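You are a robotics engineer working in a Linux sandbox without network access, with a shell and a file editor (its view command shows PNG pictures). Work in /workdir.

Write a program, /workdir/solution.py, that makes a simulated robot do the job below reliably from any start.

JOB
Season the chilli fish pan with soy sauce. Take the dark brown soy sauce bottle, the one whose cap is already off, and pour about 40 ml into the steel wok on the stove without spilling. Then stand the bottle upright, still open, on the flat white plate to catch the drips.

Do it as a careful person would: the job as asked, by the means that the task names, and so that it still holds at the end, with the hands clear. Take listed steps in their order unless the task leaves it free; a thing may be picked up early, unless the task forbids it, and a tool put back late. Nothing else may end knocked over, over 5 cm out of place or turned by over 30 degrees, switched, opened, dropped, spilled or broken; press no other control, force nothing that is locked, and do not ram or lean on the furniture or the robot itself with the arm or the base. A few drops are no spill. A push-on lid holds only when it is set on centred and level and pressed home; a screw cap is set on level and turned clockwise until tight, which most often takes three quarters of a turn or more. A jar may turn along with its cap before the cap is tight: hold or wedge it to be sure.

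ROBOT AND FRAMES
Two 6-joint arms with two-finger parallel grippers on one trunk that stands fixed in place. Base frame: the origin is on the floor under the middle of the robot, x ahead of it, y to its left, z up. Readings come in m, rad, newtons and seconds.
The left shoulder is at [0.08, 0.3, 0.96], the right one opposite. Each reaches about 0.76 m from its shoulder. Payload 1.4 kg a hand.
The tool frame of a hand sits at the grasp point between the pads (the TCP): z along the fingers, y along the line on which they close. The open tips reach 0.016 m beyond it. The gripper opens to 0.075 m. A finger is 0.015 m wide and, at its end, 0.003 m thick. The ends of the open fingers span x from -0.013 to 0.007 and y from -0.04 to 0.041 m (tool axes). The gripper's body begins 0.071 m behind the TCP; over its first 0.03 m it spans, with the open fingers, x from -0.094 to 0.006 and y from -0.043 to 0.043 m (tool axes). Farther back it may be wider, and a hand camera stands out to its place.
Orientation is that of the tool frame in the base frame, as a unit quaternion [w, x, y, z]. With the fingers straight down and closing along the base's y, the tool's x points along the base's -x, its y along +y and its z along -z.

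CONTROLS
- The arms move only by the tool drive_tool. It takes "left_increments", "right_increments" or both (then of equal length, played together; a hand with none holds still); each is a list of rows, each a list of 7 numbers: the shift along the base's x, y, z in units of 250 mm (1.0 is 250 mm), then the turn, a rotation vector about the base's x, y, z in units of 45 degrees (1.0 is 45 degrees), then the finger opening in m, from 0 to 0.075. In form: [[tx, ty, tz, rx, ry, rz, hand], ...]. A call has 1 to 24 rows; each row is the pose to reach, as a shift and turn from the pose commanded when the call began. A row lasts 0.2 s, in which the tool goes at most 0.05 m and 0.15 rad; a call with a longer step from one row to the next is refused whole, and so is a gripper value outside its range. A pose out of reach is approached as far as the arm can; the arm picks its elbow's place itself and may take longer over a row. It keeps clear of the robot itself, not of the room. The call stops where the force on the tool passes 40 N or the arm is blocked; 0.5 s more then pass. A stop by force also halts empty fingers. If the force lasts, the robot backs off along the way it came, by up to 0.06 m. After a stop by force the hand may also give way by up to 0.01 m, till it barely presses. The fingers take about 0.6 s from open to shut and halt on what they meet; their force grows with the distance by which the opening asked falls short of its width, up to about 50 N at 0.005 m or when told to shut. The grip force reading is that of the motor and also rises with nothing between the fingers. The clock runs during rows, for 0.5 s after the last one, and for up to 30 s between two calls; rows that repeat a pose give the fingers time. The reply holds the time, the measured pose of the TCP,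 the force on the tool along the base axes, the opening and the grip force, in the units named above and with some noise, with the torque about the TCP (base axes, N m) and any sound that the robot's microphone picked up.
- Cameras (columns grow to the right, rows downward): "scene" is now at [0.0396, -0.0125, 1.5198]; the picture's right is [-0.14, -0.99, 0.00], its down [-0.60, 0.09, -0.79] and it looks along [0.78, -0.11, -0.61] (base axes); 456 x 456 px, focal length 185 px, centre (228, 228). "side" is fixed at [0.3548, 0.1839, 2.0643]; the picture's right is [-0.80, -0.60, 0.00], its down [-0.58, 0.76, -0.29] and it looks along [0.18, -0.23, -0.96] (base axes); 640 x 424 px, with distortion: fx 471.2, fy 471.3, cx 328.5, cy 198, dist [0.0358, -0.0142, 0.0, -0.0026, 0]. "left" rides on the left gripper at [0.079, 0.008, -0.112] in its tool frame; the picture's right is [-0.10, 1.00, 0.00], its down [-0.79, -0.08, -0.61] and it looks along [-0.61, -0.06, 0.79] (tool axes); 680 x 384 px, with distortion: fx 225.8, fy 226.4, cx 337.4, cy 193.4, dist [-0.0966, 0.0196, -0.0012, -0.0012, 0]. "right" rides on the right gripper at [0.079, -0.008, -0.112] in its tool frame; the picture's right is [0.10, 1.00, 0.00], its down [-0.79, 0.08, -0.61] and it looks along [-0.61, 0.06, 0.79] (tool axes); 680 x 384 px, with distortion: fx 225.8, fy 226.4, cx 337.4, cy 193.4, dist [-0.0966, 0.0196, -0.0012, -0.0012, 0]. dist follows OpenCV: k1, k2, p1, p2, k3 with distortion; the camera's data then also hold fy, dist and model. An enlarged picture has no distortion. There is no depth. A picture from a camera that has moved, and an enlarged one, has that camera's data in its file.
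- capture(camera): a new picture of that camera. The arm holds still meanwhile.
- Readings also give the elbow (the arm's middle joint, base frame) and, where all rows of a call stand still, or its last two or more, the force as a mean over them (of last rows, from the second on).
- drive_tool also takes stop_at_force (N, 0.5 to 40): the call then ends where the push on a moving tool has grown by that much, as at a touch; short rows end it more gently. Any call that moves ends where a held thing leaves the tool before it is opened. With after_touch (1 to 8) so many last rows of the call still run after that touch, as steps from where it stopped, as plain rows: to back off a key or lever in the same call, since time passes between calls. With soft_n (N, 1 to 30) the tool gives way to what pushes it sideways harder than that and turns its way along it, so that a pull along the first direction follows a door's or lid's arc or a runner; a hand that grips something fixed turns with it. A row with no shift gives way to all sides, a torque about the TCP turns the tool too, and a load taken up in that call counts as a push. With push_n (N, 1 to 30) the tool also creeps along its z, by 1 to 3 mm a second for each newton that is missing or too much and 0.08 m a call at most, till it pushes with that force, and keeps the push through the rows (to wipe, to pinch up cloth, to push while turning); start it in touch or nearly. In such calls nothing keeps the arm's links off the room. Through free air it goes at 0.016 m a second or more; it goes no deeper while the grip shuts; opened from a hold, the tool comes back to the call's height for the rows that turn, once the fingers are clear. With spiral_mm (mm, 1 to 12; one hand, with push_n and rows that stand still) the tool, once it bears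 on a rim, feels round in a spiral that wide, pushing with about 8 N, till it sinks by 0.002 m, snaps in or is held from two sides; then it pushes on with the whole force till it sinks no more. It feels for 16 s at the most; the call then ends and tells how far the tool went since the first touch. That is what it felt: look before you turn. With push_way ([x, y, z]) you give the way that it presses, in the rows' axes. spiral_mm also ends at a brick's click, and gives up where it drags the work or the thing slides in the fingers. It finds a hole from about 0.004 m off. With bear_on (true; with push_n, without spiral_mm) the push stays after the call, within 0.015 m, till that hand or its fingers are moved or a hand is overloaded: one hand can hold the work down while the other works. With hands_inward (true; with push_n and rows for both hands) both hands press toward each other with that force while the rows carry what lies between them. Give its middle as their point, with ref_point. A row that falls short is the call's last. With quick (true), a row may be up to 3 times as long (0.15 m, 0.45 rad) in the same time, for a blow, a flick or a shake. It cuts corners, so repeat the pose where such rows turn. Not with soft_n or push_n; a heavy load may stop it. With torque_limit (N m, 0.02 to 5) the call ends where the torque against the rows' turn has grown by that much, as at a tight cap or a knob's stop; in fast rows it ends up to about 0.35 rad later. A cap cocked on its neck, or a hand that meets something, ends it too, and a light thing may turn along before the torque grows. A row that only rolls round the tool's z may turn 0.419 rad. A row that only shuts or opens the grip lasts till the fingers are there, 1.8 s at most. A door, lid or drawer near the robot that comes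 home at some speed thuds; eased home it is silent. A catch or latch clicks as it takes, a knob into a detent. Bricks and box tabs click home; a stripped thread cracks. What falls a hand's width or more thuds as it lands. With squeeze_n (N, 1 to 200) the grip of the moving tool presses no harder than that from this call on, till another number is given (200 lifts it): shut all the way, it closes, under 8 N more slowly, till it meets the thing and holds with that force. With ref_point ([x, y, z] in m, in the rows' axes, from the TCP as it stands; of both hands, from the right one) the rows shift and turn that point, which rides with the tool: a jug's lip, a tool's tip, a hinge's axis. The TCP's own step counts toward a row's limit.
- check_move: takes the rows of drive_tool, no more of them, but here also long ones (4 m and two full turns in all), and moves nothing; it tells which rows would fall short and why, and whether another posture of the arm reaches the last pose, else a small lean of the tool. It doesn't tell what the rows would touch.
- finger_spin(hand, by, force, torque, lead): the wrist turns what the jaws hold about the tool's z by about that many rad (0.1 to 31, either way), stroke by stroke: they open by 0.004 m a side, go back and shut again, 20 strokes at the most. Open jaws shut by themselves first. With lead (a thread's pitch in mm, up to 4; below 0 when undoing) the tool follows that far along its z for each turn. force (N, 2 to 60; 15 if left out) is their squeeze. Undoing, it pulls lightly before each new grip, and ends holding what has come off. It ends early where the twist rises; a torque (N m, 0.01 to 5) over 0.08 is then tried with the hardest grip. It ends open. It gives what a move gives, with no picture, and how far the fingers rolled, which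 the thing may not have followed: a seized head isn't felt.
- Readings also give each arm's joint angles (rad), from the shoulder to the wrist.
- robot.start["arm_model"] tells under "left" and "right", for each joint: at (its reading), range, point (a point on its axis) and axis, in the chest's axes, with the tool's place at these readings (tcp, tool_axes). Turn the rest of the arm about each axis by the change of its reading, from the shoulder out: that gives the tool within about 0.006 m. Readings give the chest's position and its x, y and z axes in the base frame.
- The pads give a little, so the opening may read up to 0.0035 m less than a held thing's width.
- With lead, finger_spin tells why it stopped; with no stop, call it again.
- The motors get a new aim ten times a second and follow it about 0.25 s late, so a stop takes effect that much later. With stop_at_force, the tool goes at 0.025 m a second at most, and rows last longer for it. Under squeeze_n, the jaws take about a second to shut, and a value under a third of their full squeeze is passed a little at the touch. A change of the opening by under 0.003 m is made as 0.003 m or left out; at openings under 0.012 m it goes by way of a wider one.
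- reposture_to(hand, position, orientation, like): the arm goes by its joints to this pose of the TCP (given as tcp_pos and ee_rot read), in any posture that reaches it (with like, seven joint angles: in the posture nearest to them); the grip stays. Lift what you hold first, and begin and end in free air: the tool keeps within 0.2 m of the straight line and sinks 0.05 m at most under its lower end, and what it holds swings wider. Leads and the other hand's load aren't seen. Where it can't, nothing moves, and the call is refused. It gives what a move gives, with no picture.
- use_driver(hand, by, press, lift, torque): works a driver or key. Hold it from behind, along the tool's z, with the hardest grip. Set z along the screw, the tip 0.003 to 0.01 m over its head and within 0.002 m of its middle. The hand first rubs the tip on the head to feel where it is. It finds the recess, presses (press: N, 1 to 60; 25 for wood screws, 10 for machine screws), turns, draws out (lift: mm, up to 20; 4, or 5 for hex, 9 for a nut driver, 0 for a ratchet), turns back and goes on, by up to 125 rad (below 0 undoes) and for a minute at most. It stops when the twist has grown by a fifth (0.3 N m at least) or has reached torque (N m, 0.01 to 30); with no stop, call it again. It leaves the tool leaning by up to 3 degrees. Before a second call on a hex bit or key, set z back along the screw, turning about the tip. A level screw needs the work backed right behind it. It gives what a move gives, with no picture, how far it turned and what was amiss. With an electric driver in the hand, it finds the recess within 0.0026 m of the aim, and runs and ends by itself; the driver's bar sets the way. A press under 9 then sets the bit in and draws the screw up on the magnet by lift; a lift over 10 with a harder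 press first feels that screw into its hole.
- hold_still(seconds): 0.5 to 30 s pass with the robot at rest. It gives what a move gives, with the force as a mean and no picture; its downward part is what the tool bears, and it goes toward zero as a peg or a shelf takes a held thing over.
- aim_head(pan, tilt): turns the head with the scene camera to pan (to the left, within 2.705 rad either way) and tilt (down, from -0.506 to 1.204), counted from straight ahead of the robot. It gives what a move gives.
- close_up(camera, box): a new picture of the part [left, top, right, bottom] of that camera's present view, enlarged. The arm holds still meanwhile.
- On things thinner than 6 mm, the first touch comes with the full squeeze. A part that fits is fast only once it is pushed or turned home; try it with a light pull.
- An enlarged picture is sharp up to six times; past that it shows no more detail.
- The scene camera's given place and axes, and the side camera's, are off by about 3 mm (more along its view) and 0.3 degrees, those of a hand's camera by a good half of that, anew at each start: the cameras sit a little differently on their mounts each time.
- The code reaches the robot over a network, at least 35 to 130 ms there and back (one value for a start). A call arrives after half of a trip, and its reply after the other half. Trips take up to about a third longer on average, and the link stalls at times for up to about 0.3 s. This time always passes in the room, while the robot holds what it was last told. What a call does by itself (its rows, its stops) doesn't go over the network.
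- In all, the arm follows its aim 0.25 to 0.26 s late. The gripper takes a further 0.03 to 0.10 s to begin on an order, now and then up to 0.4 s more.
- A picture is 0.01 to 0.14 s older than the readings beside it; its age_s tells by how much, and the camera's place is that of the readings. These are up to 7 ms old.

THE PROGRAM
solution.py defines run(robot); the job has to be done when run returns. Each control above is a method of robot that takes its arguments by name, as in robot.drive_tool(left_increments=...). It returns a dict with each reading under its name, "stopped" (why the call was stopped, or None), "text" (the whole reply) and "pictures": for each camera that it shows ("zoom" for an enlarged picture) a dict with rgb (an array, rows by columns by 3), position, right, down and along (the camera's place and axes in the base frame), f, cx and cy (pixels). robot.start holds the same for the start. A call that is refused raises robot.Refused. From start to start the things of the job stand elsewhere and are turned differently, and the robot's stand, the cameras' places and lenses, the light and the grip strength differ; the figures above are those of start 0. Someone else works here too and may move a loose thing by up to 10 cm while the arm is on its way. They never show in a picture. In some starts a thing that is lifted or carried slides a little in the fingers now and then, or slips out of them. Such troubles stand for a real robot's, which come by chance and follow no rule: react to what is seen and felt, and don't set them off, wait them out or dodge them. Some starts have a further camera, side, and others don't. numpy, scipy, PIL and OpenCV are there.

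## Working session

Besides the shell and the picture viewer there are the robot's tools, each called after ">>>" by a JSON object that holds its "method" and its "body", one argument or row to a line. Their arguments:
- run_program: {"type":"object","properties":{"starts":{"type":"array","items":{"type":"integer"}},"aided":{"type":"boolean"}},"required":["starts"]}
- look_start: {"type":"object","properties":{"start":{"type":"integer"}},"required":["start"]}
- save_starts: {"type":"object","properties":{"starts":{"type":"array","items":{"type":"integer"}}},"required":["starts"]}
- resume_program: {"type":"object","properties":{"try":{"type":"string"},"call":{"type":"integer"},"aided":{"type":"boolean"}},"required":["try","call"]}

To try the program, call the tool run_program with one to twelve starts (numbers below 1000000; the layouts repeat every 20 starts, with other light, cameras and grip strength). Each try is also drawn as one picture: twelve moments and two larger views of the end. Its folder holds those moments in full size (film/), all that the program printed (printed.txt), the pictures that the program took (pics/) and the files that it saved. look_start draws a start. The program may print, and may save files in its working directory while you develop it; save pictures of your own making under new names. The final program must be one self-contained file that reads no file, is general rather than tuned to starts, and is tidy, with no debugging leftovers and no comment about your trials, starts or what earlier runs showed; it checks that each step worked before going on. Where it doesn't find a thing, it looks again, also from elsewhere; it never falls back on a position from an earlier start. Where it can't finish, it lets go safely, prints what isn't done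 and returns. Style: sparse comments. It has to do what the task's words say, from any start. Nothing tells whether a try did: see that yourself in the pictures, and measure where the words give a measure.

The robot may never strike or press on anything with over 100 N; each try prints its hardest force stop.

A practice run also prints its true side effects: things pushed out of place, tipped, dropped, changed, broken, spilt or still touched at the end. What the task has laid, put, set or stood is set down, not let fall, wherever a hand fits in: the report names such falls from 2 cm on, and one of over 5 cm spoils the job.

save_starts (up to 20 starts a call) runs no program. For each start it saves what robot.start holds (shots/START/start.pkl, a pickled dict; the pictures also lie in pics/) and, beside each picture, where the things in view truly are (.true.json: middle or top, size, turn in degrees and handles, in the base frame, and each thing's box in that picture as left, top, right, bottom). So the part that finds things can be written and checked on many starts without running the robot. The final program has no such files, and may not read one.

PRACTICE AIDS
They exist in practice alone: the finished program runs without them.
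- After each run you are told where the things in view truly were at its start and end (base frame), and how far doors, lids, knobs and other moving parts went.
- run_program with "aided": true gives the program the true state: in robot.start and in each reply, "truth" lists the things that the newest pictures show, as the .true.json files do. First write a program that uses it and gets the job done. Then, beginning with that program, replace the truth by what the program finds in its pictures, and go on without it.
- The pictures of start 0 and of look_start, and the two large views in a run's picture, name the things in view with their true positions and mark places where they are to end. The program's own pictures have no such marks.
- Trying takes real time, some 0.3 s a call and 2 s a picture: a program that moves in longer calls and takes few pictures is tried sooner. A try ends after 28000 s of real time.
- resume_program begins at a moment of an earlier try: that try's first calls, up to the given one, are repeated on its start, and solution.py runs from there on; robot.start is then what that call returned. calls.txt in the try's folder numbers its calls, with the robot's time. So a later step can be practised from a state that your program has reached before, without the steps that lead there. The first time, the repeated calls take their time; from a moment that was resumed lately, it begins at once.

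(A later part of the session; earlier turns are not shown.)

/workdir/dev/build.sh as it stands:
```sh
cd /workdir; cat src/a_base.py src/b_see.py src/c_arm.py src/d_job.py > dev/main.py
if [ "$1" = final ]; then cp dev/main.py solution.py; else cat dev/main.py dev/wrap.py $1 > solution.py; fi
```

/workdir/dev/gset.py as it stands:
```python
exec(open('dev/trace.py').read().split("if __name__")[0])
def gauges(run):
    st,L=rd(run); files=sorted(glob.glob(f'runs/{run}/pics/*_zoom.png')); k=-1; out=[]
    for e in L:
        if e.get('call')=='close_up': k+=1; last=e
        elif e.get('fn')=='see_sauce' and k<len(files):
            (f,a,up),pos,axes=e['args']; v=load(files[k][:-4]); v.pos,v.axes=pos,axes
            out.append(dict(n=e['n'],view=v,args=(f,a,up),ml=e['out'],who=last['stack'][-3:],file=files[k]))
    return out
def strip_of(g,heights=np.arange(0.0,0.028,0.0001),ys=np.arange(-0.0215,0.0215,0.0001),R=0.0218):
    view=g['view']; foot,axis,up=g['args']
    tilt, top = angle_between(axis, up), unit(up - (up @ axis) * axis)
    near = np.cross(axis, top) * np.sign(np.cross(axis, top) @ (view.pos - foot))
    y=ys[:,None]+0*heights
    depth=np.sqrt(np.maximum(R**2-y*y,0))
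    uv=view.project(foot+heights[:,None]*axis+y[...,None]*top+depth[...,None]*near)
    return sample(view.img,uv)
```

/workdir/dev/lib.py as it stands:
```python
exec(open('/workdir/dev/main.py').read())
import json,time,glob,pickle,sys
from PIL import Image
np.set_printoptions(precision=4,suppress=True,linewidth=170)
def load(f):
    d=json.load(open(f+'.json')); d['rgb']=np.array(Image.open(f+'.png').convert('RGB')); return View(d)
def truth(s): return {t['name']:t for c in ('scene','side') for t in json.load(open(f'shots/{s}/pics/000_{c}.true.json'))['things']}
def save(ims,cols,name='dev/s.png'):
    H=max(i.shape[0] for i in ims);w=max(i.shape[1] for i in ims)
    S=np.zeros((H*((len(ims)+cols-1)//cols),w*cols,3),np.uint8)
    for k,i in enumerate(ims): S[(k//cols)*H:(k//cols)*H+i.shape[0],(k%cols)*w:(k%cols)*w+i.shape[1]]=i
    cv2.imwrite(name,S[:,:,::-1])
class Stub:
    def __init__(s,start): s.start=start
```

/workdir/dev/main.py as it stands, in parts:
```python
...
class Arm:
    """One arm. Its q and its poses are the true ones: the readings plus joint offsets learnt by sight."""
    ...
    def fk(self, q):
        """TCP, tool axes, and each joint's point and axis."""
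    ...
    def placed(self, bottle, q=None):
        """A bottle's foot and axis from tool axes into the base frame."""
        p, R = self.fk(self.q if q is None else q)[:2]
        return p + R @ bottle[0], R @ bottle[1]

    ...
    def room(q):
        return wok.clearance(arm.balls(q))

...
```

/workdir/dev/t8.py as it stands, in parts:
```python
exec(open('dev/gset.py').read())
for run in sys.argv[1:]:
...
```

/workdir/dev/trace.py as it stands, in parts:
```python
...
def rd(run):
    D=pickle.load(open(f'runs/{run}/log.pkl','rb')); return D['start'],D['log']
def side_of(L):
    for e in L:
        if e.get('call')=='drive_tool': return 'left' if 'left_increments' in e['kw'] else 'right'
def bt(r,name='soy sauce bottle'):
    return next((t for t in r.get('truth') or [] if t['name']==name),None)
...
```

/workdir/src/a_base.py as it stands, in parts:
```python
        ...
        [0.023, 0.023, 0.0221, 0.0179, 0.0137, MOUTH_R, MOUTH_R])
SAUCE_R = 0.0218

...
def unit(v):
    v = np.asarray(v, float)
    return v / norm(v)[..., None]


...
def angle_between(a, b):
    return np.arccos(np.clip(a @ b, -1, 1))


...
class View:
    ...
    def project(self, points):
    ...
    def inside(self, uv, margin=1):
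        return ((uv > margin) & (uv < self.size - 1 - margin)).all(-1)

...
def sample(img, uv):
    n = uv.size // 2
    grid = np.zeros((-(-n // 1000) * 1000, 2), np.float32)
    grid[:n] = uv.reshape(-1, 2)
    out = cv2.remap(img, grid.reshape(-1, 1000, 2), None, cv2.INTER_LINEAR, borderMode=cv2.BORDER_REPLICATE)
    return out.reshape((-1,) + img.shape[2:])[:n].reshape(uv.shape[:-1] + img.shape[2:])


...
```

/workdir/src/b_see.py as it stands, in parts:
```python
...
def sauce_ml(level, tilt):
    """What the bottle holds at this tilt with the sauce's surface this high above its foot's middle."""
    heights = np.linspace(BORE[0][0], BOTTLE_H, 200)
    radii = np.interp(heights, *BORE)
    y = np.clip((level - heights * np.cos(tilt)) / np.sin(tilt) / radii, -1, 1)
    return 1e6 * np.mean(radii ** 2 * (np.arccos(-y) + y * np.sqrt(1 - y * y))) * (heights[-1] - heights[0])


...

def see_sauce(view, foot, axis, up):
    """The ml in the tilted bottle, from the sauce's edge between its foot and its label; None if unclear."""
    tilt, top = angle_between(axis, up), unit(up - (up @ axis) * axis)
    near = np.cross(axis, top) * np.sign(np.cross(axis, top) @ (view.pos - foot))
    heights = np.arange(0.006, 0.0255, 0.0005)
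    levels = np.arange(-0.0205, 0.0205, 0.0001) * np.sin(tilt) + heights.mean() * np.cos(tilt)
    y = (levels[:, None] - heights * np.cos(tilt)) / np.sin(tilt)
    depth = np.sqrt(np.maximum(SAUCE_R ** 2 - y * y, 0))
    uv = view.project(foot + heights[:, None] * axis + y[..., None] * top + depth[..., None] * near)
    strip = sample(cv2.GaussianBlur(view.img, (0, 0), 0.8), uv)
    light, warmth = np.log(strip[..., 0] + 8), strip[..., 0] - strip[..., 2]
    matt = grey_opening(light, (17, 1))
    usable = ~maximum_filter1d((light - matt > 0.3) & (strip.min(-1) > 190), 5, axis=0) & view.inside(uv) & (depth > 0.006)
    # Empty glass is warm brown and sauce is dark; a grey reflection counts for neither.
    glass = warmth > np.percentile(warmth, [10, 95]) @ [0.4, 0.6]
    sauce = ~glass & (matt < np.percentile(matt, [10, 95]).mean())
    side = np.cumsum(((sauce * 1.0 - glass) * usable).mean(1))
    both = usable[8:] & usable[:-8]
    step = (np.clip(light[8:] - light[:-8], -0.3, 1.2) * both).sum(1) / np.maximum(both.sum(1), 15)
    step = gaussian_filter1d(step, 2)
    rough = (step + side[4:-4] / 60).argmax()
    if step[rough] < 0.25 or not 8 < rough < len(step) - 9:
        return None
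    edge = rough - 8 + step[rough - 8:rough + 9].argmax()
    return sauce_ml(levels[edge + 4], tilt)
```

```bash
cd /workdir && python dev/trace.py 008_start9 14 125
```

```text
14 t14.8 pick_up.close_in.line n3 d[32 -9  2] p[363 216 992] Fz-3.3 g75.0 
16 t16.2 pick_up.close_in.line n3 d[ 39 -11  -5] p[404 205 986] Fz-1.5 g75.0 
18 t18.2 <module>.pick_up.fingers n5 d[0 0 0] p[407 204 987] Fz0.6 g49.6 
20 t20.0 <module>.pick_up.line n11 d[-10   2 141] p[ 410  202 1065] foot z986.6 tilt 0.8 Fz-0.2 g23.2 {'stopped': 'stopped in row 7 (left hand): the held thing left the tool; the commanded pose is now the measured one'}
21 t22.1 <module>.let_go.fingers n5 d[0 0 0] p[ 409  203 1064] Fz0.0 g75.0 
22 t23.9 let_go.back_off.line n6 d[-79  22  26] p[ 335  223 1099] Fz1.5 g75.0 
23 t25.2 let_go.back_off.line n3 d[-7  2 70] p[ 331  224 1164] Fz-5.5 g75.0 
24 t26.2 let_go.park.line n2 d[-31   8   4] p[ 302  232 1173] Fz-1.0 g75.0 
   25 find_bottle [array([0.404, 0.21 , 0.909]), array([-0.004,  0.003,  1.   ])]
   26 fit_disc [array([0.584, 0.275, 0.929]), np.float64(0.992)]
27 t27.7 <module>.pick_up.line n2 d[29 -3 -1] p[ 327  229 1164] Fz-2.1 g75.0 
   28 find_bottle [array([0.404, 0.21 , 0.91 ]), array([-0.004,  0.002,  1.   ])]
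29 t30.6 pick_up.close_in.line n10 d[  13   -2 -147] p[ 331  230 1023] Fz2.3 g75.0 
31 t32.0 pick_up.close_in.line n3 d[ 37 -11 -18] p[363 220 997] Fz0.4 g75.0 
33 t33.4 pick_up.close_in.line n3 d[ 36 -11  -9] p[398 210 985] Fz-1.7 g75.0 
35 t35.4 <module>.pick_up.fingers n5 d[0 0 0] p[398 211 985] Fz0.3 g49.3 
37 t38.4 <module>.pick_up.line n11 d[-11   2 141] p[ 397  210 1117] foot z1041.5 tilt 1.6 Fz-5.8 g49.3 
   38 true-est [-1.  2. -0.] tilt 1 1.6
39 t44.5 pour.reach_over_wok n24 d[268 -39  93] p[ 672  167 1197] foot z1166.2 tilt 65.9 Fz-2.9 g48.7 
40 t46.0 pour.reach_over_wok n4 d[11 -9 -7] p[ 684  159 1193] foot z1165.8 tilt 69.2 Fz-7.2 g48.7 
41 t47.2 pour.reach_over_wok.turn_joints n3 d[-2 -1 -1] p[ 681  155 1192] foot z1166.4 tilt 70.2 Fz1.6 g48.7 
   42 fit_disc [array([ 0.674, -0.01 ,  1.116]), np.float64(0.692)]
   42 find_skimmer [np.float64(-2.356), np.float32(0.172)]
   43 true-est [ 1.  5. 14.] tilt 71 70.2
  46 t49.0 tilt 70.3 (71) ml None run
47 t50.3 pour.tilt_to.turn_joints n2 d[0 1 2] p[ 682  156 1192] foot z1169.4 tilt 72.4 Fz0.8 g48.7 
  50 t51.7 tilt 72.4 (73) ml 106.2 run
  54 t55.0 tilt 76.8 (77) ml 105.8 pour
  58 t58.1 tilt 78.6 (79) ml 105.0 pour
  62 t61.2 tilt 80.0 (81) ml 106.7 pour
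  66 t64.2 tilt 80.8 (81) ml 105.2 pour
  71 t67.9 tilt 83.4 (84) ml 104.6 pour
  75 t70.7 tilt 84.2 (85) ml 99.4 pour
  78 t72.2 tilt 84.2 (85) ml 95.8 pour
  82 t74.9 tilt 84.9 (86) ml 91.6 pour
  85 t76.4 tilt 84.9 (86) ml 89.8 pour
  89 t79.1 tilt 85.7 (86) ml 84.5 pour
  92 t80.6 tilt 85.7 (86) ml 81.4 pour
  96 t83.3 tilt 86.5 (87) ml 74.9 pour
  99 t84.8 tilt 86.5 (87) ml 73.1 pour
  102 t86.3 tilt 86.5 (87) ml 70.7 pour
  105 t87.8 tilt 86.5 (87) ml 70.7 pour
  109 t90.4 tilt 87.0 (88) ml 69.5 pour
  112 t91.9 tilt 87.0 (88) ml 68.9 pour
  116 t94.6 tilt 87.5 (88) ml 63.7 pour
  120 t97.7 tilt 84.8 (86) ml 62.3 pour
  124 t100.6 tilt 83.1 (84) ml 60.9 pour
offset [ 0.   2.9  1.   0.3  0.5 -1.5]
```

```bash
cd /workdir && cat > dev/t7.py <<'E'
exec(open('dev/gset.py').read())
ims=[]
for arg in sys.argv[1:]:
    run,ns=arg.split(':'); G=gauges(run)
    for g in ([g for g in G if str(g['n']) in ns.split(',')] if ns[0]!='i' else [G[int(i)] for i in ns[1:].split(',')]):
        s=np.ascontiguousarray(strip_of(g)[::-1].clip(0,255).astype(np.uint8))
        ml=see_sauce(g['view'],*g['args']); t=angle_between(*g['args'][1:])
        if ml:
            l=brentq(lambda l:sauce_ml(l,t)-ml,-0.05,0.2)
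            for h in np.arange(0.006,0.0255,0.002):
                y=(l-h*np.cos(t))/np.sin(t); cv2.circle(s,(int(h*1e4),int((0.0215-y)*1e4)),2,(0,255,0),-1)
        cv2.putText(s,'%s %d %.0f %s'%(run[9:],g['n'],np.degrees(t),ml and round(ml)),(5,420),0,0.7,(255,255,0),2)
        ims.append(cv2.resize(s,None,fx=0.55,fy=0.7,interpolation=cv2.INTER_AREA))
save(ims,10)
E
python dev/t7.py 008_start11:56,67,71,75,79,83,87,91,95,99 008_start5:48,52,56,68 008_start0:i-1 008_start2:i-1 008_start4:i-1 008_start6:i-1 008_start8:i-1 008_start9:i-1 008_start12:i-1,-4 008_start13:i-1,-4 007_start3:i-1 007_start10:i-1 007_start14:i-1 007_start7:i-1 008_start2:i3 008_start0:i3
python - <<'E'
exec(open('/workdir/dev/trace.py').read().split("if __name__")[0])
for run in ('008_start9','008_start5'):
  st,L=rd(run); last=None
  for e in L:
    if 'call' in e and e['held'] is not None and (last is None or not np.allclose(np.r_[e['held']],last)):
        last=np.r_[e['held']]; print(run,e['n'],(last[:3]*1000).round(1),last[3:].round(3),round(np.degrees(np.arctan2(-last[5],last[3])),1))
E
```

```text
Traceback (most recent call last):
  File "<stdin>", line 6, in <module>
IndexError: index 5 is out of bounds for axis 0 with size 2
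```

View /workdir/dev/s.png

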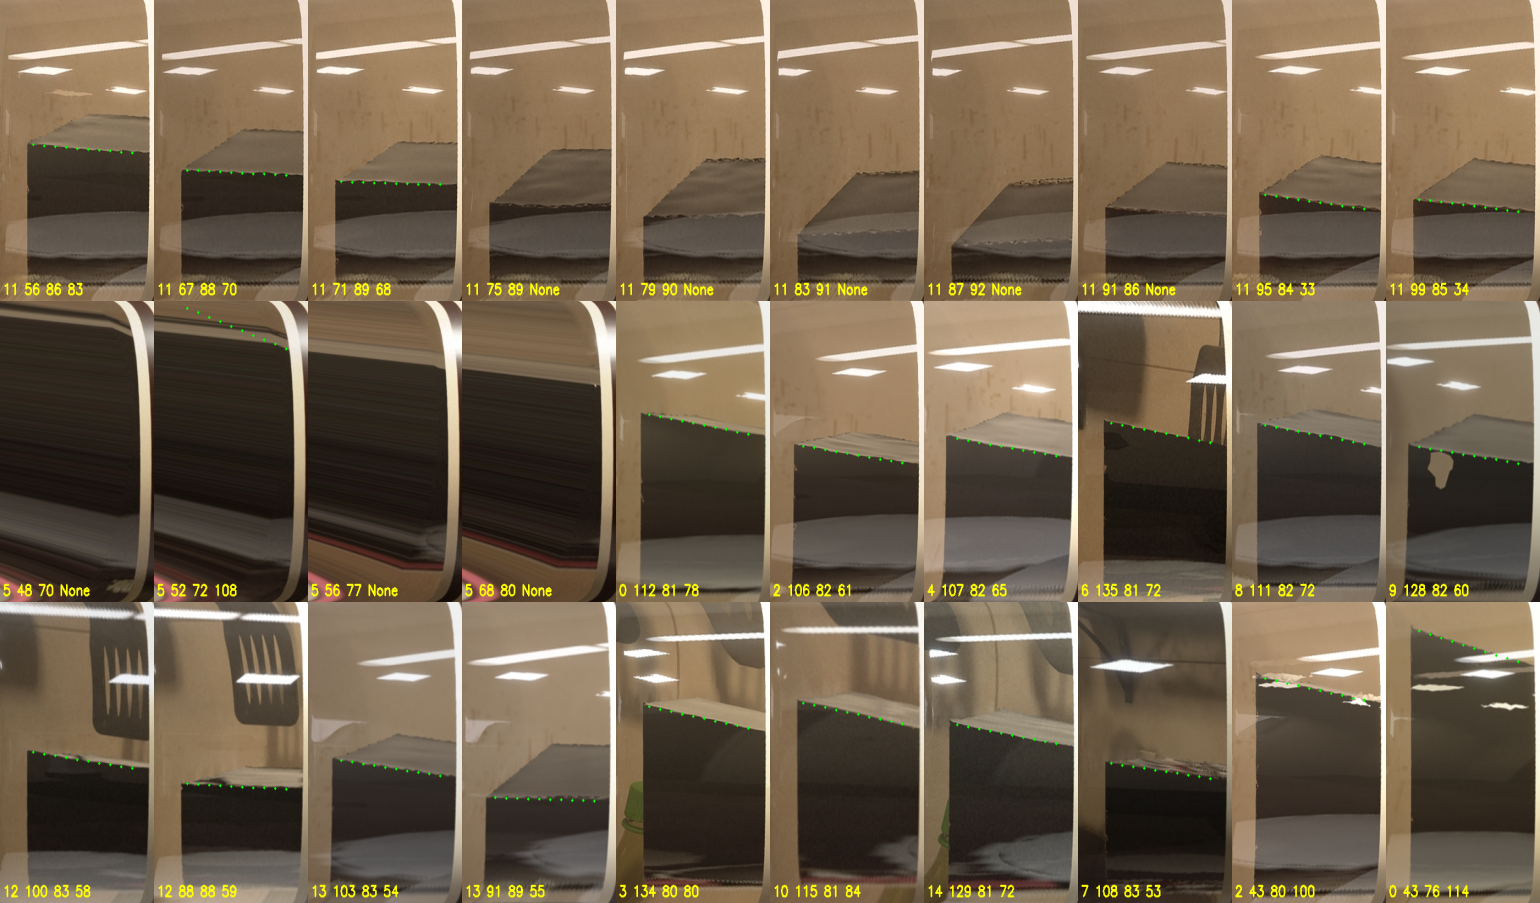

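```bash
cd /workdir && python - <<'E'
s=open('src/b_see.py').read()
i=s.index('def see_sauce')
s=s[:i]+'''def see_sauce(view, foot, axis, up):
    """The ml in the tilted bottle, from the outline of the sauce's surface below the label; None if unclear."""
    tilt, top = angle_between(axis, up), unit(up - (up @ axis) * axis)
    near = np.cross(axis, top) * np.sign(np.cross(axis, top) @ (view.pos - foot))
    levels = np.arange(-0.0205, 0.0205, 0.0001) * np.sin(tilt) + 0.015 * np.cos(tilt)
    soft = cv2.GaussianBlur(view.img, (0, 0), 0.8)

    def strip(heights, across):
        y = (levels[:, None] - heights * np.cos(tilt)) / np.sin(tilt)
        depth = np.sqrt(np.maximum(SAUCE_R ** 2 - y * y, 0))
        uv = view.project(foot + heights[:, None] * axis + y[..., None] * top + (depth * across)[..., None] * near)
        rgb = sample(soft, uv)
        light = np.log(rgb[..., 0] + 8)
        glare = maximum_filter1d((light - grey_opening(light, (17, 1)) > 0.3) & (rgb.min(-1) > 190), 5, axis=0)
        return light, rgb[..., 0] - rgb[..., 2], ~glare & view.inside(uv) & (depth > 0.006)

    def rise(light, warmth, usable):
        both = usable[8:] & usable[:-8]
        step = np.clip(light[8:] - light[:-8], -0.3, 1.2) + np.clip((warmth[8:] - warmth[:-8]) / brown, -0.3, 1.0)
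        return gaussian_filter1d((step * both).sum(1) / np.maximum(both.sum(1), 15), 2)

    # Empty glass is bright and brown; the sauce is dark, and grey where it mirrors the room.
    front = strip(np.linspace(0.006, 0.025, 40), 1.0)
    back = strip(np.r_[np.full(25, SAUCE_FLOOR), np.linspace(0.006, 0.014, 15)], np.r_[np.linspace(0.6, -0.9, 25), -np.ones(15)])
    cold, warm = np.percentile(front[1], [10, 95])
    brown = max(warm - cold, 20)
    glass_below = np.cumsum((front[1] > cold + 0.6 * brown).mean(1))[4:-4]
    elevation = (view.pos - foot) @ up - levels[4:-4]
    score = rise(*front) + 1.3 * np.clip(elevation / 0.01, 0, 1) * rise(*back)
    best = (score - glass_below / 60).argmax()
    if score[best] < 0.5 or not 8 < best < len(score) - 9:
        return None
    return sauce_ml(levels[4 + best], tilt)

'''
open('src/b_see.py','w').write(s)
s=open('src/a_base.py').read()
s=s.replace("SAUCE_R = 0.0218","SAUCE_R, SAUCE_FLOOR = 0.0218, 0.0048")
open('src/a_base.py','w').write(s)
E
sh dev/build.sh; cat > dev/t8.py <<'E'
exec(open('dev/gset.py').read())
for run in sys.argv[1:]:
    out=[]
    for g in gauges(run):
        new=see_sauce(g['view'],*g['args']); old=g['ml']
        out.append('%.0f:%s%s'%(np.degrees(angle_between(*g['args'][1:])),new and round(float(new),1),'' if (new is None)==(old is None) and (new is None or abs(new-old)<1.2) else '(%s)'%(old and round(old,1))))
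    print(run,' '.join(out))
E
python dev/t8.py $(ls runs | grep 008_)
```

```text
008_start0 70:None 73:None 75:113.0 76:113.9 78:115.1 79:114.1 80:115.5 83:107.2 83:107.8 84:101.5 84:99.7 84:93.8 84:90.8 84:89.0 85:84.1 85:82.3 85:82.9 85:80.0 85:77.7 85:76.6 84:76.0 82:77.3 81:77.3
008_start11 70:86.5 78:85.0 81:85.4 82:86.7 83:86.9 86:87.4 86:83.4 87:77.0 87:74.6 88:70.6 89:67.6 89:54.8(None) 90:49.2(None) 91:41.3(None) 92:35.6(None) 86:34.8(None) 84:33.8 85:34.5
008_start12 70:103.3(None) 72:102.9 77:97.6 79:97.0 81:97.7 82:97.2 85:88.0 85:85.0 85:77.3 85:76.8 86:71.4 86:68.0 86:68.0 87:67.2 87:65.7 88:59.9 85:58.0 84:58.1 83:58.3
008_start13 70:98.1 77:96.2 80:95.7 81:96.6 82:98.8 84:95.8 85:91.4 85:87.2 85:85.4 86:81.1 86:77.1 86:75.3 88:76.2(67.8) 88:65.9 88:68.4(60.8) 88:67.8(60.2) 89:65.0(54.6) 86:53.7 84:54.9 83:54.3
008_start2 71:104.2 76:101.9 79:100.7 80:100.2 82:101.6 84:101.1 85:99.2 85:92.6 85:90.8 86:84.8 86:82.3 87:77.4 87:75.6 87:71.6 87:69.8 87:69.2 88:66.2 88:63.3 85:62.2 83:60.6 82:60.7
008_start4 70:None 72:108.3 77:107.5 78:107.1 80:107.5 81:107.1 83:102.7 83:103.9 84:97.3 84:94.2 85:87.4 85:85.0 86:80.1 86:74.2 86:74.7 86:73.0 87:74.2 87:68.3 84:64.6 83:66.9 82:65.6
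008_start5 70:None 72:None(107.6) 77:None 78:None 79:None 80:None
008_start6 70:None 73:None 75:117.5 76:116.6 77:110.5 79:112.2 80:112.5 83:107.9 83:116.8(108.2) 84:114.3 84:112.0 85:109.4 86:99.6 86:98.3 87:92.1 87:89.0 87:84.3 87:82.0 87:80.1 88:79.2 88:76.7 88:74.8 88:74.2 88:72.3 84:72.4 82:72.2 81:71.6
008_start8 70:None 72:None 75:113.0 77:112.3 78:112.0 79:112.1 80:113.2 83:112.6 83:106.8 84:103.0 84:99.3 85:91.3 85:88.9 86:83.0(81.4) 86:80.6 86:79.4(77.9) 86:78.2 86:78.7(77.1) 87:74.0(72.3) 84:71.9 82:70.6 82:72.7
008_start9 70:None 72:106.4 77:105.7 79:105.5 80:106.8 81:105.3 83:106.1(104.6) 84:100.3 84:96.0 85:92.6 85:90.1 86:85.4 86:82.4 86:75.9 86:74.7(73.1) 86:71.7 86:71.7 87:71.2(69.5) 87:70.0 88:64.7 85:63.1 83:61.1 82:28.7(60.3)
```

```bash
cd /workdir && cat > dev/t10.py <<'E'
exec(open('dev/gset.py').read())
import inspect
src=open('src/b_see.py').read(); src=src[src.index('def see_sauce'):].replace('    if score[best]','    global DBG; DBG=locals()\n    if score[best]'); exec(src)
ims=[]
for arg in sys.argv[1:]:
    run,ns=arg.split(':'); G=gauges(run)
    for g in [G[int(i)] for i in ns.split(',')]:
        s=np.ascontiguousarray(strip_of(g)[::-1].clip(0,255).astype(np.uint8)); ml=see_sauce(g['view'],*g['args']); D=DBG
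        P=np.zeros((430,200,3),np.uint8); rows=215+205-4-np.arange(len(D['score']))
        for c,col in ((D['rise'](*D['front']),(255,80,80)),(D['rise'](*D['back']),(80,160,255)),(D['score']-D['glass_below']/60,(0,255,0))):
            cv2.polylines(P,[np.c_[40+c*55,rows].astype(np.int32)],False,col,1)
        cv2.putText(s,'%s %d %s'%(run[9:],g['n'],ml and round(ml)),(5,420),0,0.7,(255,255,0),2)
        ims.append(np.hstack([s,P]))
save(ims,3)
E
python dev/t10.py 008_start13:12,14,16 008_start9:-1 008_start6:8,7 008_start11:11,13 008_start8:13
```

```text
(no output)
```

View /workdir/dev/s.png

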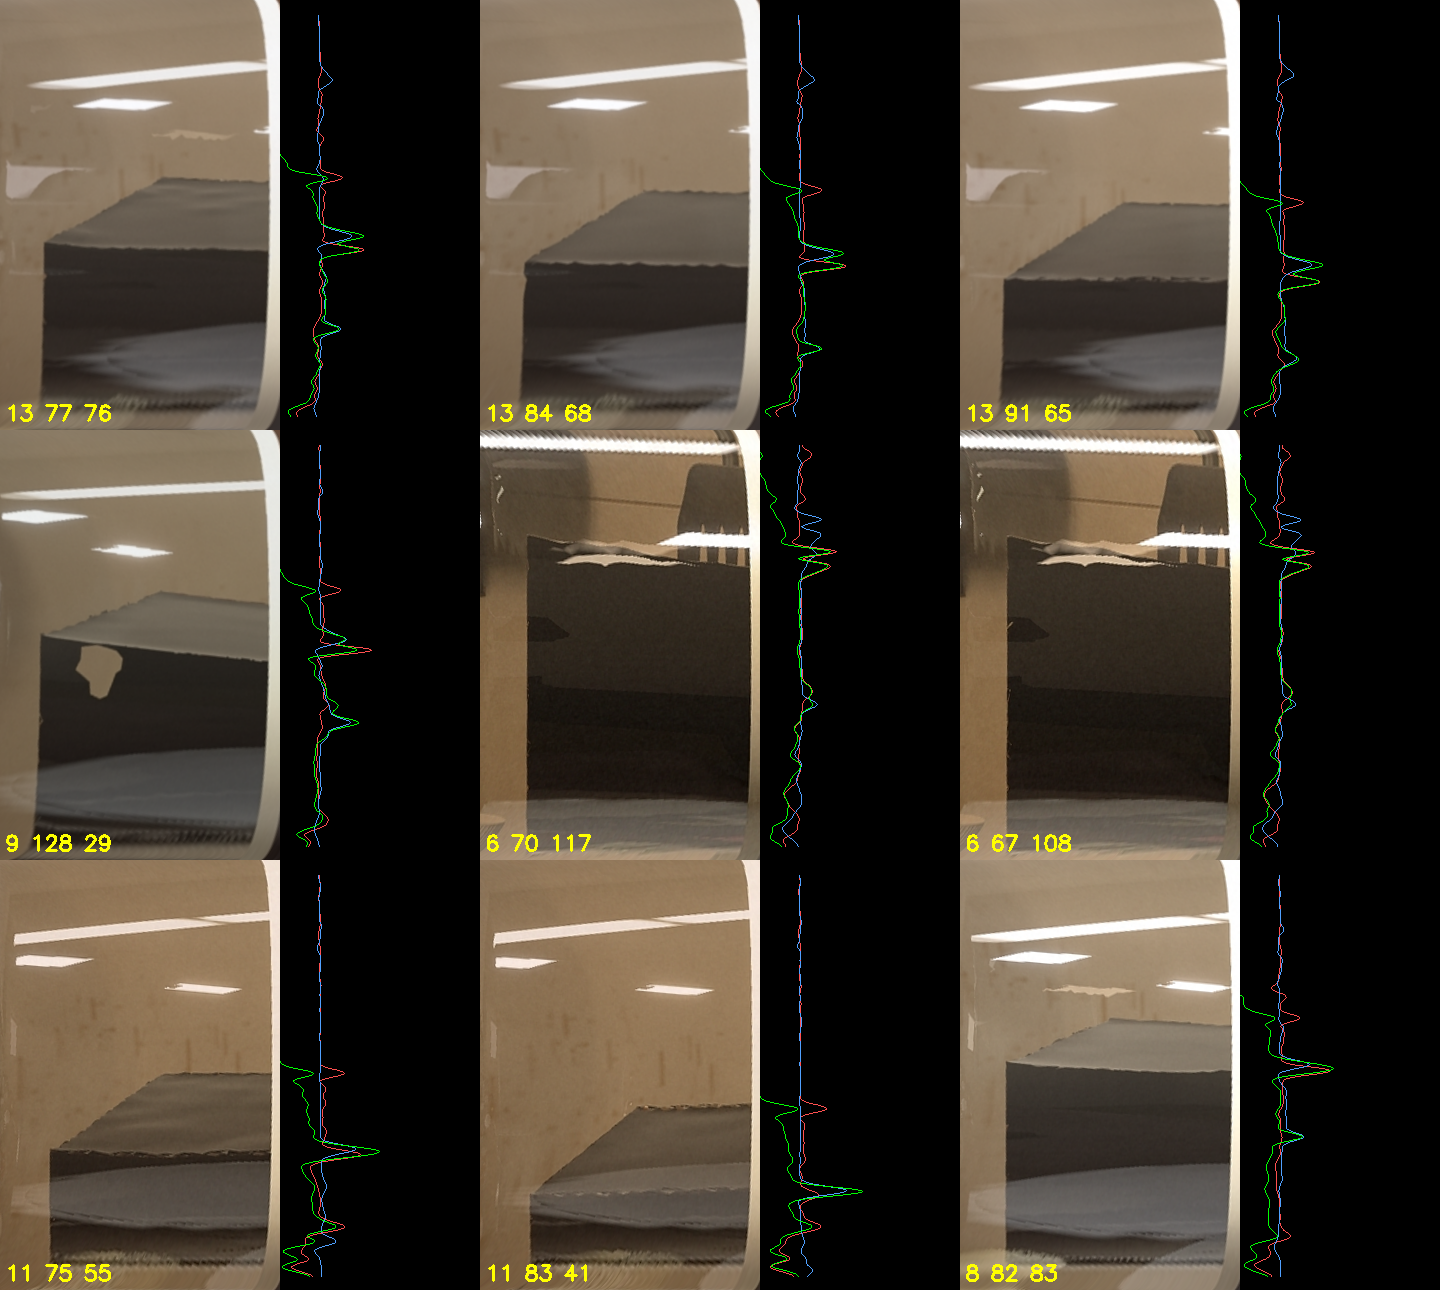

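```bash
cd /workdir && python - <<'E'
s=open('src/b_see.py').read()
s=s.replace('''    def rise(light, warmth, usable):
        both = usable[8:] & usable[:-8]
        step = np.clip(light[8:] - light[:-8], -0.3, 1.2) + np.clip((warmth[8:] - warmth[:-8]) / brown, -0.3, 1.0)
''','''    def rise(light, warmth, usable):
        both = usable[8:] & usable[:-8]
        step = np.clip(light[8:] - light[:-8], -0.3, 1.2) + np.clip((warmth[8:] - warmth[:-8]) / brown, -0.3, 1.0)
''')
s=s.replace('''    glass_below = np.cumsum((front[1] > cold + 0.6 * brown).mean(1))[4:-4]
    elevation = (view.pos - foot) @ up - levels[4:-4]
    score = rise(*front) + 1.3 * np.clip(elevation / 0.01, 0, 1) * rise(*back)
''','''    glass_below = np.cumsum((front[1] > cold + 0.6 * brown).mean(1) > 0.5)[4:-4]
    from_above = np.clip(((view.pos - foot) @ up - levels[4:-4]) / 0.01, 0, 1)
    behind = from_above * rise(0.3 * back[0], *back[1:])
    score = rise(*front) + 1.2 * maximum_filter1d(behind, 41) + 0.3 * behind
''')
open('src/b_see.py','w').write(s)
E
sh dev/build.sh; python dev/t8.py $(ls runs | grep 008_)
python - <<'E'
exec(open('/workdir/dev/trace.py').read().split("if __name__")[0])
import os
for run in sorted(r for r in os.listdir('runs') if r[:3] in('008','007')):
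  st,L=rd(run); last=None; side=side_of(L); arm=Arm(Stub(st),side); zs=[]
  for e in L:
    if 'call' not in e: continue
    r=e['reply']
    if e['offset'] is not None: arm.offset=e['offset']
    if side+'_joint angles' in r: arm.read=np.array(r[side+'_joint angles'])[arm.used]
    if e['held'] is not None:
        h=np.concatenate(e['held'])
        if last is None or not np.allclose(h,last):
            last=h; print('   ',run,e['n'],(last[:3]*1000).round(1),last[3:].round(3),round(np.degrees(np.arctan2(-last[5],last[3])),1),e['stack'][-4:-1])
        f,a=arm.placed(e['held'])
        if e['call']=='capture' and bt(r): dz=(bt(r)['centre']-f-0.084*a)[2]
        if 'set_down' in e['stack'] and e['call']=='drive_tool':
            p,R=arm.fk(arm.q)[:2]; zs.append('%.1f/%.0f'%((f[2]+dz)*1000,r[side+'_ft_force'][2])); low=(p+R@[-0.094,0,-0.071])[2]+dz
  print(run,' '.join(zs),'corner z %.0f'%(low*1000))
E
```

```text
008_start0 70:None 73:None 75:113.0 76:113.9 78:115.1 79:114.1 80:115.5 83:107.8 83:107.8 84:100.9 84:98.4 84:93.8 84:90.2 84:88.4 85:83.5 85:82.3 85:82.3 85:79.4 85:77.1 85:76.0 84:75.4 82:77.3 81:77.9
008_start11 70:86.5 78:85.0 81:85.4 82:86.1 83:86.4 86:86.8 86:82.8 87:76.4 87:74.0 88:70.0 89:67.6 89:53.0(None) 90:48.0(None) 91:40.2(None) 92:35.1(None) 86:34.3(None) 84:33.0 85:34.1
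008_start12 70:103.3(None) 72:102.4 77:97.6 79:97.0 81:97.7 82:97.2 85:88.6 85:85.0 85:77.3 85:76.8 86:71.4 86:68.0 86:68.0 87:66.6 87:65.1 88:59.9 85:58.0 84:58.6 83:58.3
008_start13 70:98.1 77:96.2 80:96.2 81:96.6 82:98.8 84:95.8 85:90.8 85:87.2 85:84.8 86:81.1 86:77.1 86:74.7 88:68.3 88:65.9 88:60.7 88:60.7 89:55.1 86:53.7 84:54.9 83:54.3
008_start2 71:104.2 76:101.9 79:100.7 80:100.2 82:101.6 84:101.1 85:98.6 85:92.0 85:90.2 86:84.8 86:82.3 87:76.8 87:75.6 87:71.6 87:69.2 87:68.6 88:65.6 88:63.3 85:61.6 83:60.6 82:60.7
008_start4 70:None 72:108.3 77:108.5 78:107.6 80:106.9 81:106.5 83:102.1 83:103.3 84:96.7 84:93.6 85:87.4 85:84.4 86:78.9 86:73.6 86:73.6 86:72.4 87:73.6 87:68.3 84:64.1 83:66.4 82:65.1
008_start5 70:None 72:106.9 77:None 78:None 79:None 80:None
008_start6 70:None 73:None 75:117.5 76:116.6 77:110.5 79:112.7 80:112.5 83:116.4(108.3) 83:116.8(108.2) 84:114.3 84:112.0 85:109.4 86:99.6 86:98.3 87:92.1 87:89.0 87:84.3 87:82.0 87:80.7 88:79.8 88:76.7 88:74.8 88:74.2 88:72.3 84:72.4 82:72.2 81:71.6
008_start8 70:None 72:None 75:113.5 77:112.3 78:112.5 79:112.6 80:113.8 83:112.6 83:106.2 84:103.0 84:99.3 85:90.7 85:87.7 86:81.8 86:80.0 86:78.2 86:77.6 86:77.5 87:72.8 84:70.8 82:70.1 82:72.2
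008_start9 70:None 72:106.4 77:105.7 79:105.5 80:106.8 81:105.3 83:104.9 84:99.7 84:95.4 85:92.0 85:89.5 86:84.8 86:81.2 86:75.3 86:73.5 86:71.2 86:71.2 87:70.0 87:68.8 88:64.1 85:62.5 83:61.1 82:60.5
    007_start10 22 [71.9  0.2 22.3] [-0.941  0.022 -0.337] 160.3 ['pick_up', 'line', 'sweep']
    007_start10 69 [71.2  0.2 23.3] [-0.935  0.022 -0.354] 159.2 ['pour', 'trickle', 'gauge']
007_start10 924.8/1 920.7/-1 916.3/0 915.8/2 915.5/2 corner z 1103
    007_start14 20 [69.9  1.  24.6] [-0.934  0.004 -0.357] 159.1 ['pick_up', 'line', 'sweep']
    007_start14 30 [69.1  1.  25.6] [-0.927  0.004 -0.376] 157.9 ['run', 'pour', 'gauge']
007_start14 932.0/2 928.3/2 927.5/1 925.0/2 921.6/1 917.6/2 916.2/2 915.8/3 914.9/0 corner z 1102
    007_start3 22 [73.8 -0.6 22.9] [-0.939 -0.004 -0.344] 159.9 ['pick_up', 'line', 'sweep']
007_start3 931.8/1 927.5/-1 922.7/1 921.2/0 917.5/0 915.9/1 915.9/1 916.7/1 corner z 1106
    007_start7 21 [76.6 -1.1 22.5] [-0.933  0.023 -0.36 ] 158.9 ['pick_up', 'line', 'sweep']
007_start7 935.5/2 932.9/1 927.1/1 925.7/0 923.8/2 918.8/1 917.3/1 915.7/2 916.6/1 915.1/1 915.0/-1 915.0/2 corner z 1108
    008_start0 22 [70.6 -0.4 21.3] [-0.934  0.021 -0.356] 159.2 ['pick_up', 'line', 'sweep']
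    008_start0 29 [69.2 -0.4 23.5] [-0.924  0.021 -0.381] 157.6 ['run', 'pour', 'gauge']
    008_start0 121 [70.5 -0.4 21.7] [-0.934  0.021 -0.358] 159.0 ['set_down', 'line', 'sweep']
008_start0 944.7/-0 945.5/-1 944.7/-3 942.4/-2 942.0/1 936.3/0 934.6/1 932.2/1 931.1/1 927.1/1 924.2/0 920.2/1 918.0/1 915.0/1 913.2/2 913.0/3 913.0/2 corner z 1099
    008_start11 22 [75.  -0.1 22. ] [-0.934  0.005 -0.357] 159.1 ['pick_up', 'line', 'sweep']
008_start11 932.2/1 928.3/3 924.0/2 923.8/1 919.9/2 917.2/1 916.3/2 915.3/2 915.4/1 915.3/1 corner z 1106
    008_start12 22 [72.6 -1.1 23.8] [-0.933  0.016 -0.36 ] 158.9 ['pick_up', 'line', 'sweep']
    008_start12 29 [75.7 -1.1 24.1] [-0.929  0.016 -0.37 ] 158.3 ['run', 'pour', 'gauge']
008_start12 932.4/0 927.7/1 925.8/2 922.6/1 919.0/-0 918.1/2 916.5/2 914.9/1 915.5/2 916.1/-0 corner z 1109
    008_start13 22 [74.8 -0.  24.4] [-0.937 -0.01  -0.349] 159.6 ['pick_up', 'line', 'sweep']
    008_start13 24 [73.7 -0.  26.1] [-0.929 -0.01  -0.37 ] 158.3 ['reach_over_wok', 'follow', 'sweep']
    008_start13 29 [72.4 -0.  28.1] [-0.918 -0.01  -0.398] 156.6 ['run', 'pour', 'gauge']
    008_start13 108 [73.5 -0.  26.4] [-0.928 -0.01  -0.372] 158.1 ['plate', 'search', 'confirm']
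008_start13 953.5/2 947.2/-3 942.1/-4 938.9/-2 942.6/2 935.0/1 935.4/2 932.2/1 929.7/2 926.7/2 923.9/1 920.3/0 918.7/-0 914.3/1 914.5/1 914.4/3 corner z 1106
    008_start2 22 [75.5  0.  22.5] [-0.941  0.001 -0.339] 160.2 ['pick_up', 'line', 'sweep']
    008_start2 29 [74.3  0.  24.4] [-0.932  0.001 -0.363] 158.7 ['run', 'pour', 'gauge']
    008_start2 111 [75.4  0.  22.8] [-0.94   0.001 -0.34 ] 160.1 ['plate', 'search', 'confirm']
008_start2 926.6/2 920.2/-1 917.6/-0 916.8/1 916.4/1 corner z 1107
    008_start4 22 [75.4 -0.8 21.3] [-0.944  0.004 -0.33 ] 160.7 ['pick_up', 'line', 'sweep']
    008_start4 31 [74.2 -0.8 23.2] [-0.936  0.004 -0.352] 159.4 ['run', 'pour', 'gauge']
    008_start4 47 [73.2 -0.8 24.8] [-0.927  0.004 -0.375] 158.0 ['pour', 'gauge_below_brim', 'gauge']
    008_start4 91 [74.2 -0.8 23.3] [-0.935  0.004 -0.354] 159.3 ['pour', 'trickle', 'gauge']
    008_start4 99 [73.  -0.8 25.1] [-0.926  0.004 -0.378] 157.8 ['pour', 'gauge_below_brim', 'gauge']
    008_start4 103 [74.1 -0.8 23.4] [-0.935  0.004 -0.355] 159.2 ['pour', 'gauge_below_brim', 'gauge']
    008_start4 107 [72.9 -0.8 25.2] [-0.925  0.004 -0.38 ] 157.7 ['pour', 'gauge_below_brim', 'gauge']
    008_start4 112 [74.8 -0.8 22.3] [-0.94   0.004 -0.341] 160.1 ['plate', 'search', 'confirm']
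008_start4 931.8/1 926.1/-2 925.5/1 923.1/1 918.9/1 916.5/1 916.2/2 916.3/2 corner z 1106
    008_start5 22 [75.5 -0.5 21.9] [-0.944  0.005 -0.33 ] 160.7 ['pick_up', 'line', 'sweep']
    008_start5 39 [72.1 -0.5 20.1] [-0.945  0.007 -0.328] 160.8 ['pick_up', 'line', 'sweep']
    008_start5 48 [107.5  -0.5  36.4] [-0.933  0.007 -0.361] 158.9 ['run', 'pour', 'gauge']
008_start5 929.3/1 932.2/-0 928.9/-1 924.8/-2 924.8/-1 923.4/1 919.7/0 916.0/1 916.6/2 916.8/0 corner z 1143
    008_start6 29 [74.4  3.2 23.9] [-0.93  -0.005 -0.368] 158.4 ['pick_up', 'line', 'sweep']
008_start6 932.8/-0 929.5/2 928.4/1 923.1/1 921.9/0 917.3/-0 917.0/3 918.2/2 corner z 1109
    008_start8 22 [71.9  0.8 22.9] [-0.936  0.014 -0.351] 159.5 ['pick_up', 'line', 'sweep']
    008_start8 75 [70.8  0.8 24.8] [-0.928  0.014 -0.373] 158.1 ['pour', 'trickle', 'gauge']
008_start8 929.2/2 926.2/1 922.7/0 922.1/2 918.6/1 916.7/2 916.9/2 915.4/-0 915.4/1 915.0/0 corner z 1103
    008_start9 20 [75.5 -0.8 22.3] [-0.938  0.015 -0.347] 159.7 ['pick_up', 'line', 'sweep']
    008_start9 37 [72.9 -0.3 22.1] [-0.937  0.009 -0.349] 159.6 ['pick_up', 'line', 'sweep']
    008_start9 44 [71.9 -0.3 23.2] [-0.917  0.009 -0.4  ] 156.4 ['run', 'pour', 'gauge']
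    008_start9 124 [70.7 -0.3 24.7] [-0.906  0.009 -0.424] 154.9 ['pour', 'gauge_below_brim', 'gauge']
    008_start9 133 [72.6 -0.3 22. ] [-0.919  0.009 -0.394] 156.8 ['plate', 'search', 'confirm']
    008_start9 137 [74.3 -0.3 18.3] [-0.911  0.009 -0.412] 155.7 ['set_down', 'line', 'sweep']
008_start9 946.8/1 939.0/-2 937.4/-2 939.3/2 934.3/2 932.0/1 931.0/1 925.1/3 922.6/1 920.3/-0 916.7/1 915.2/2 914.4/-0 914.0/-0 corner z 1104
```

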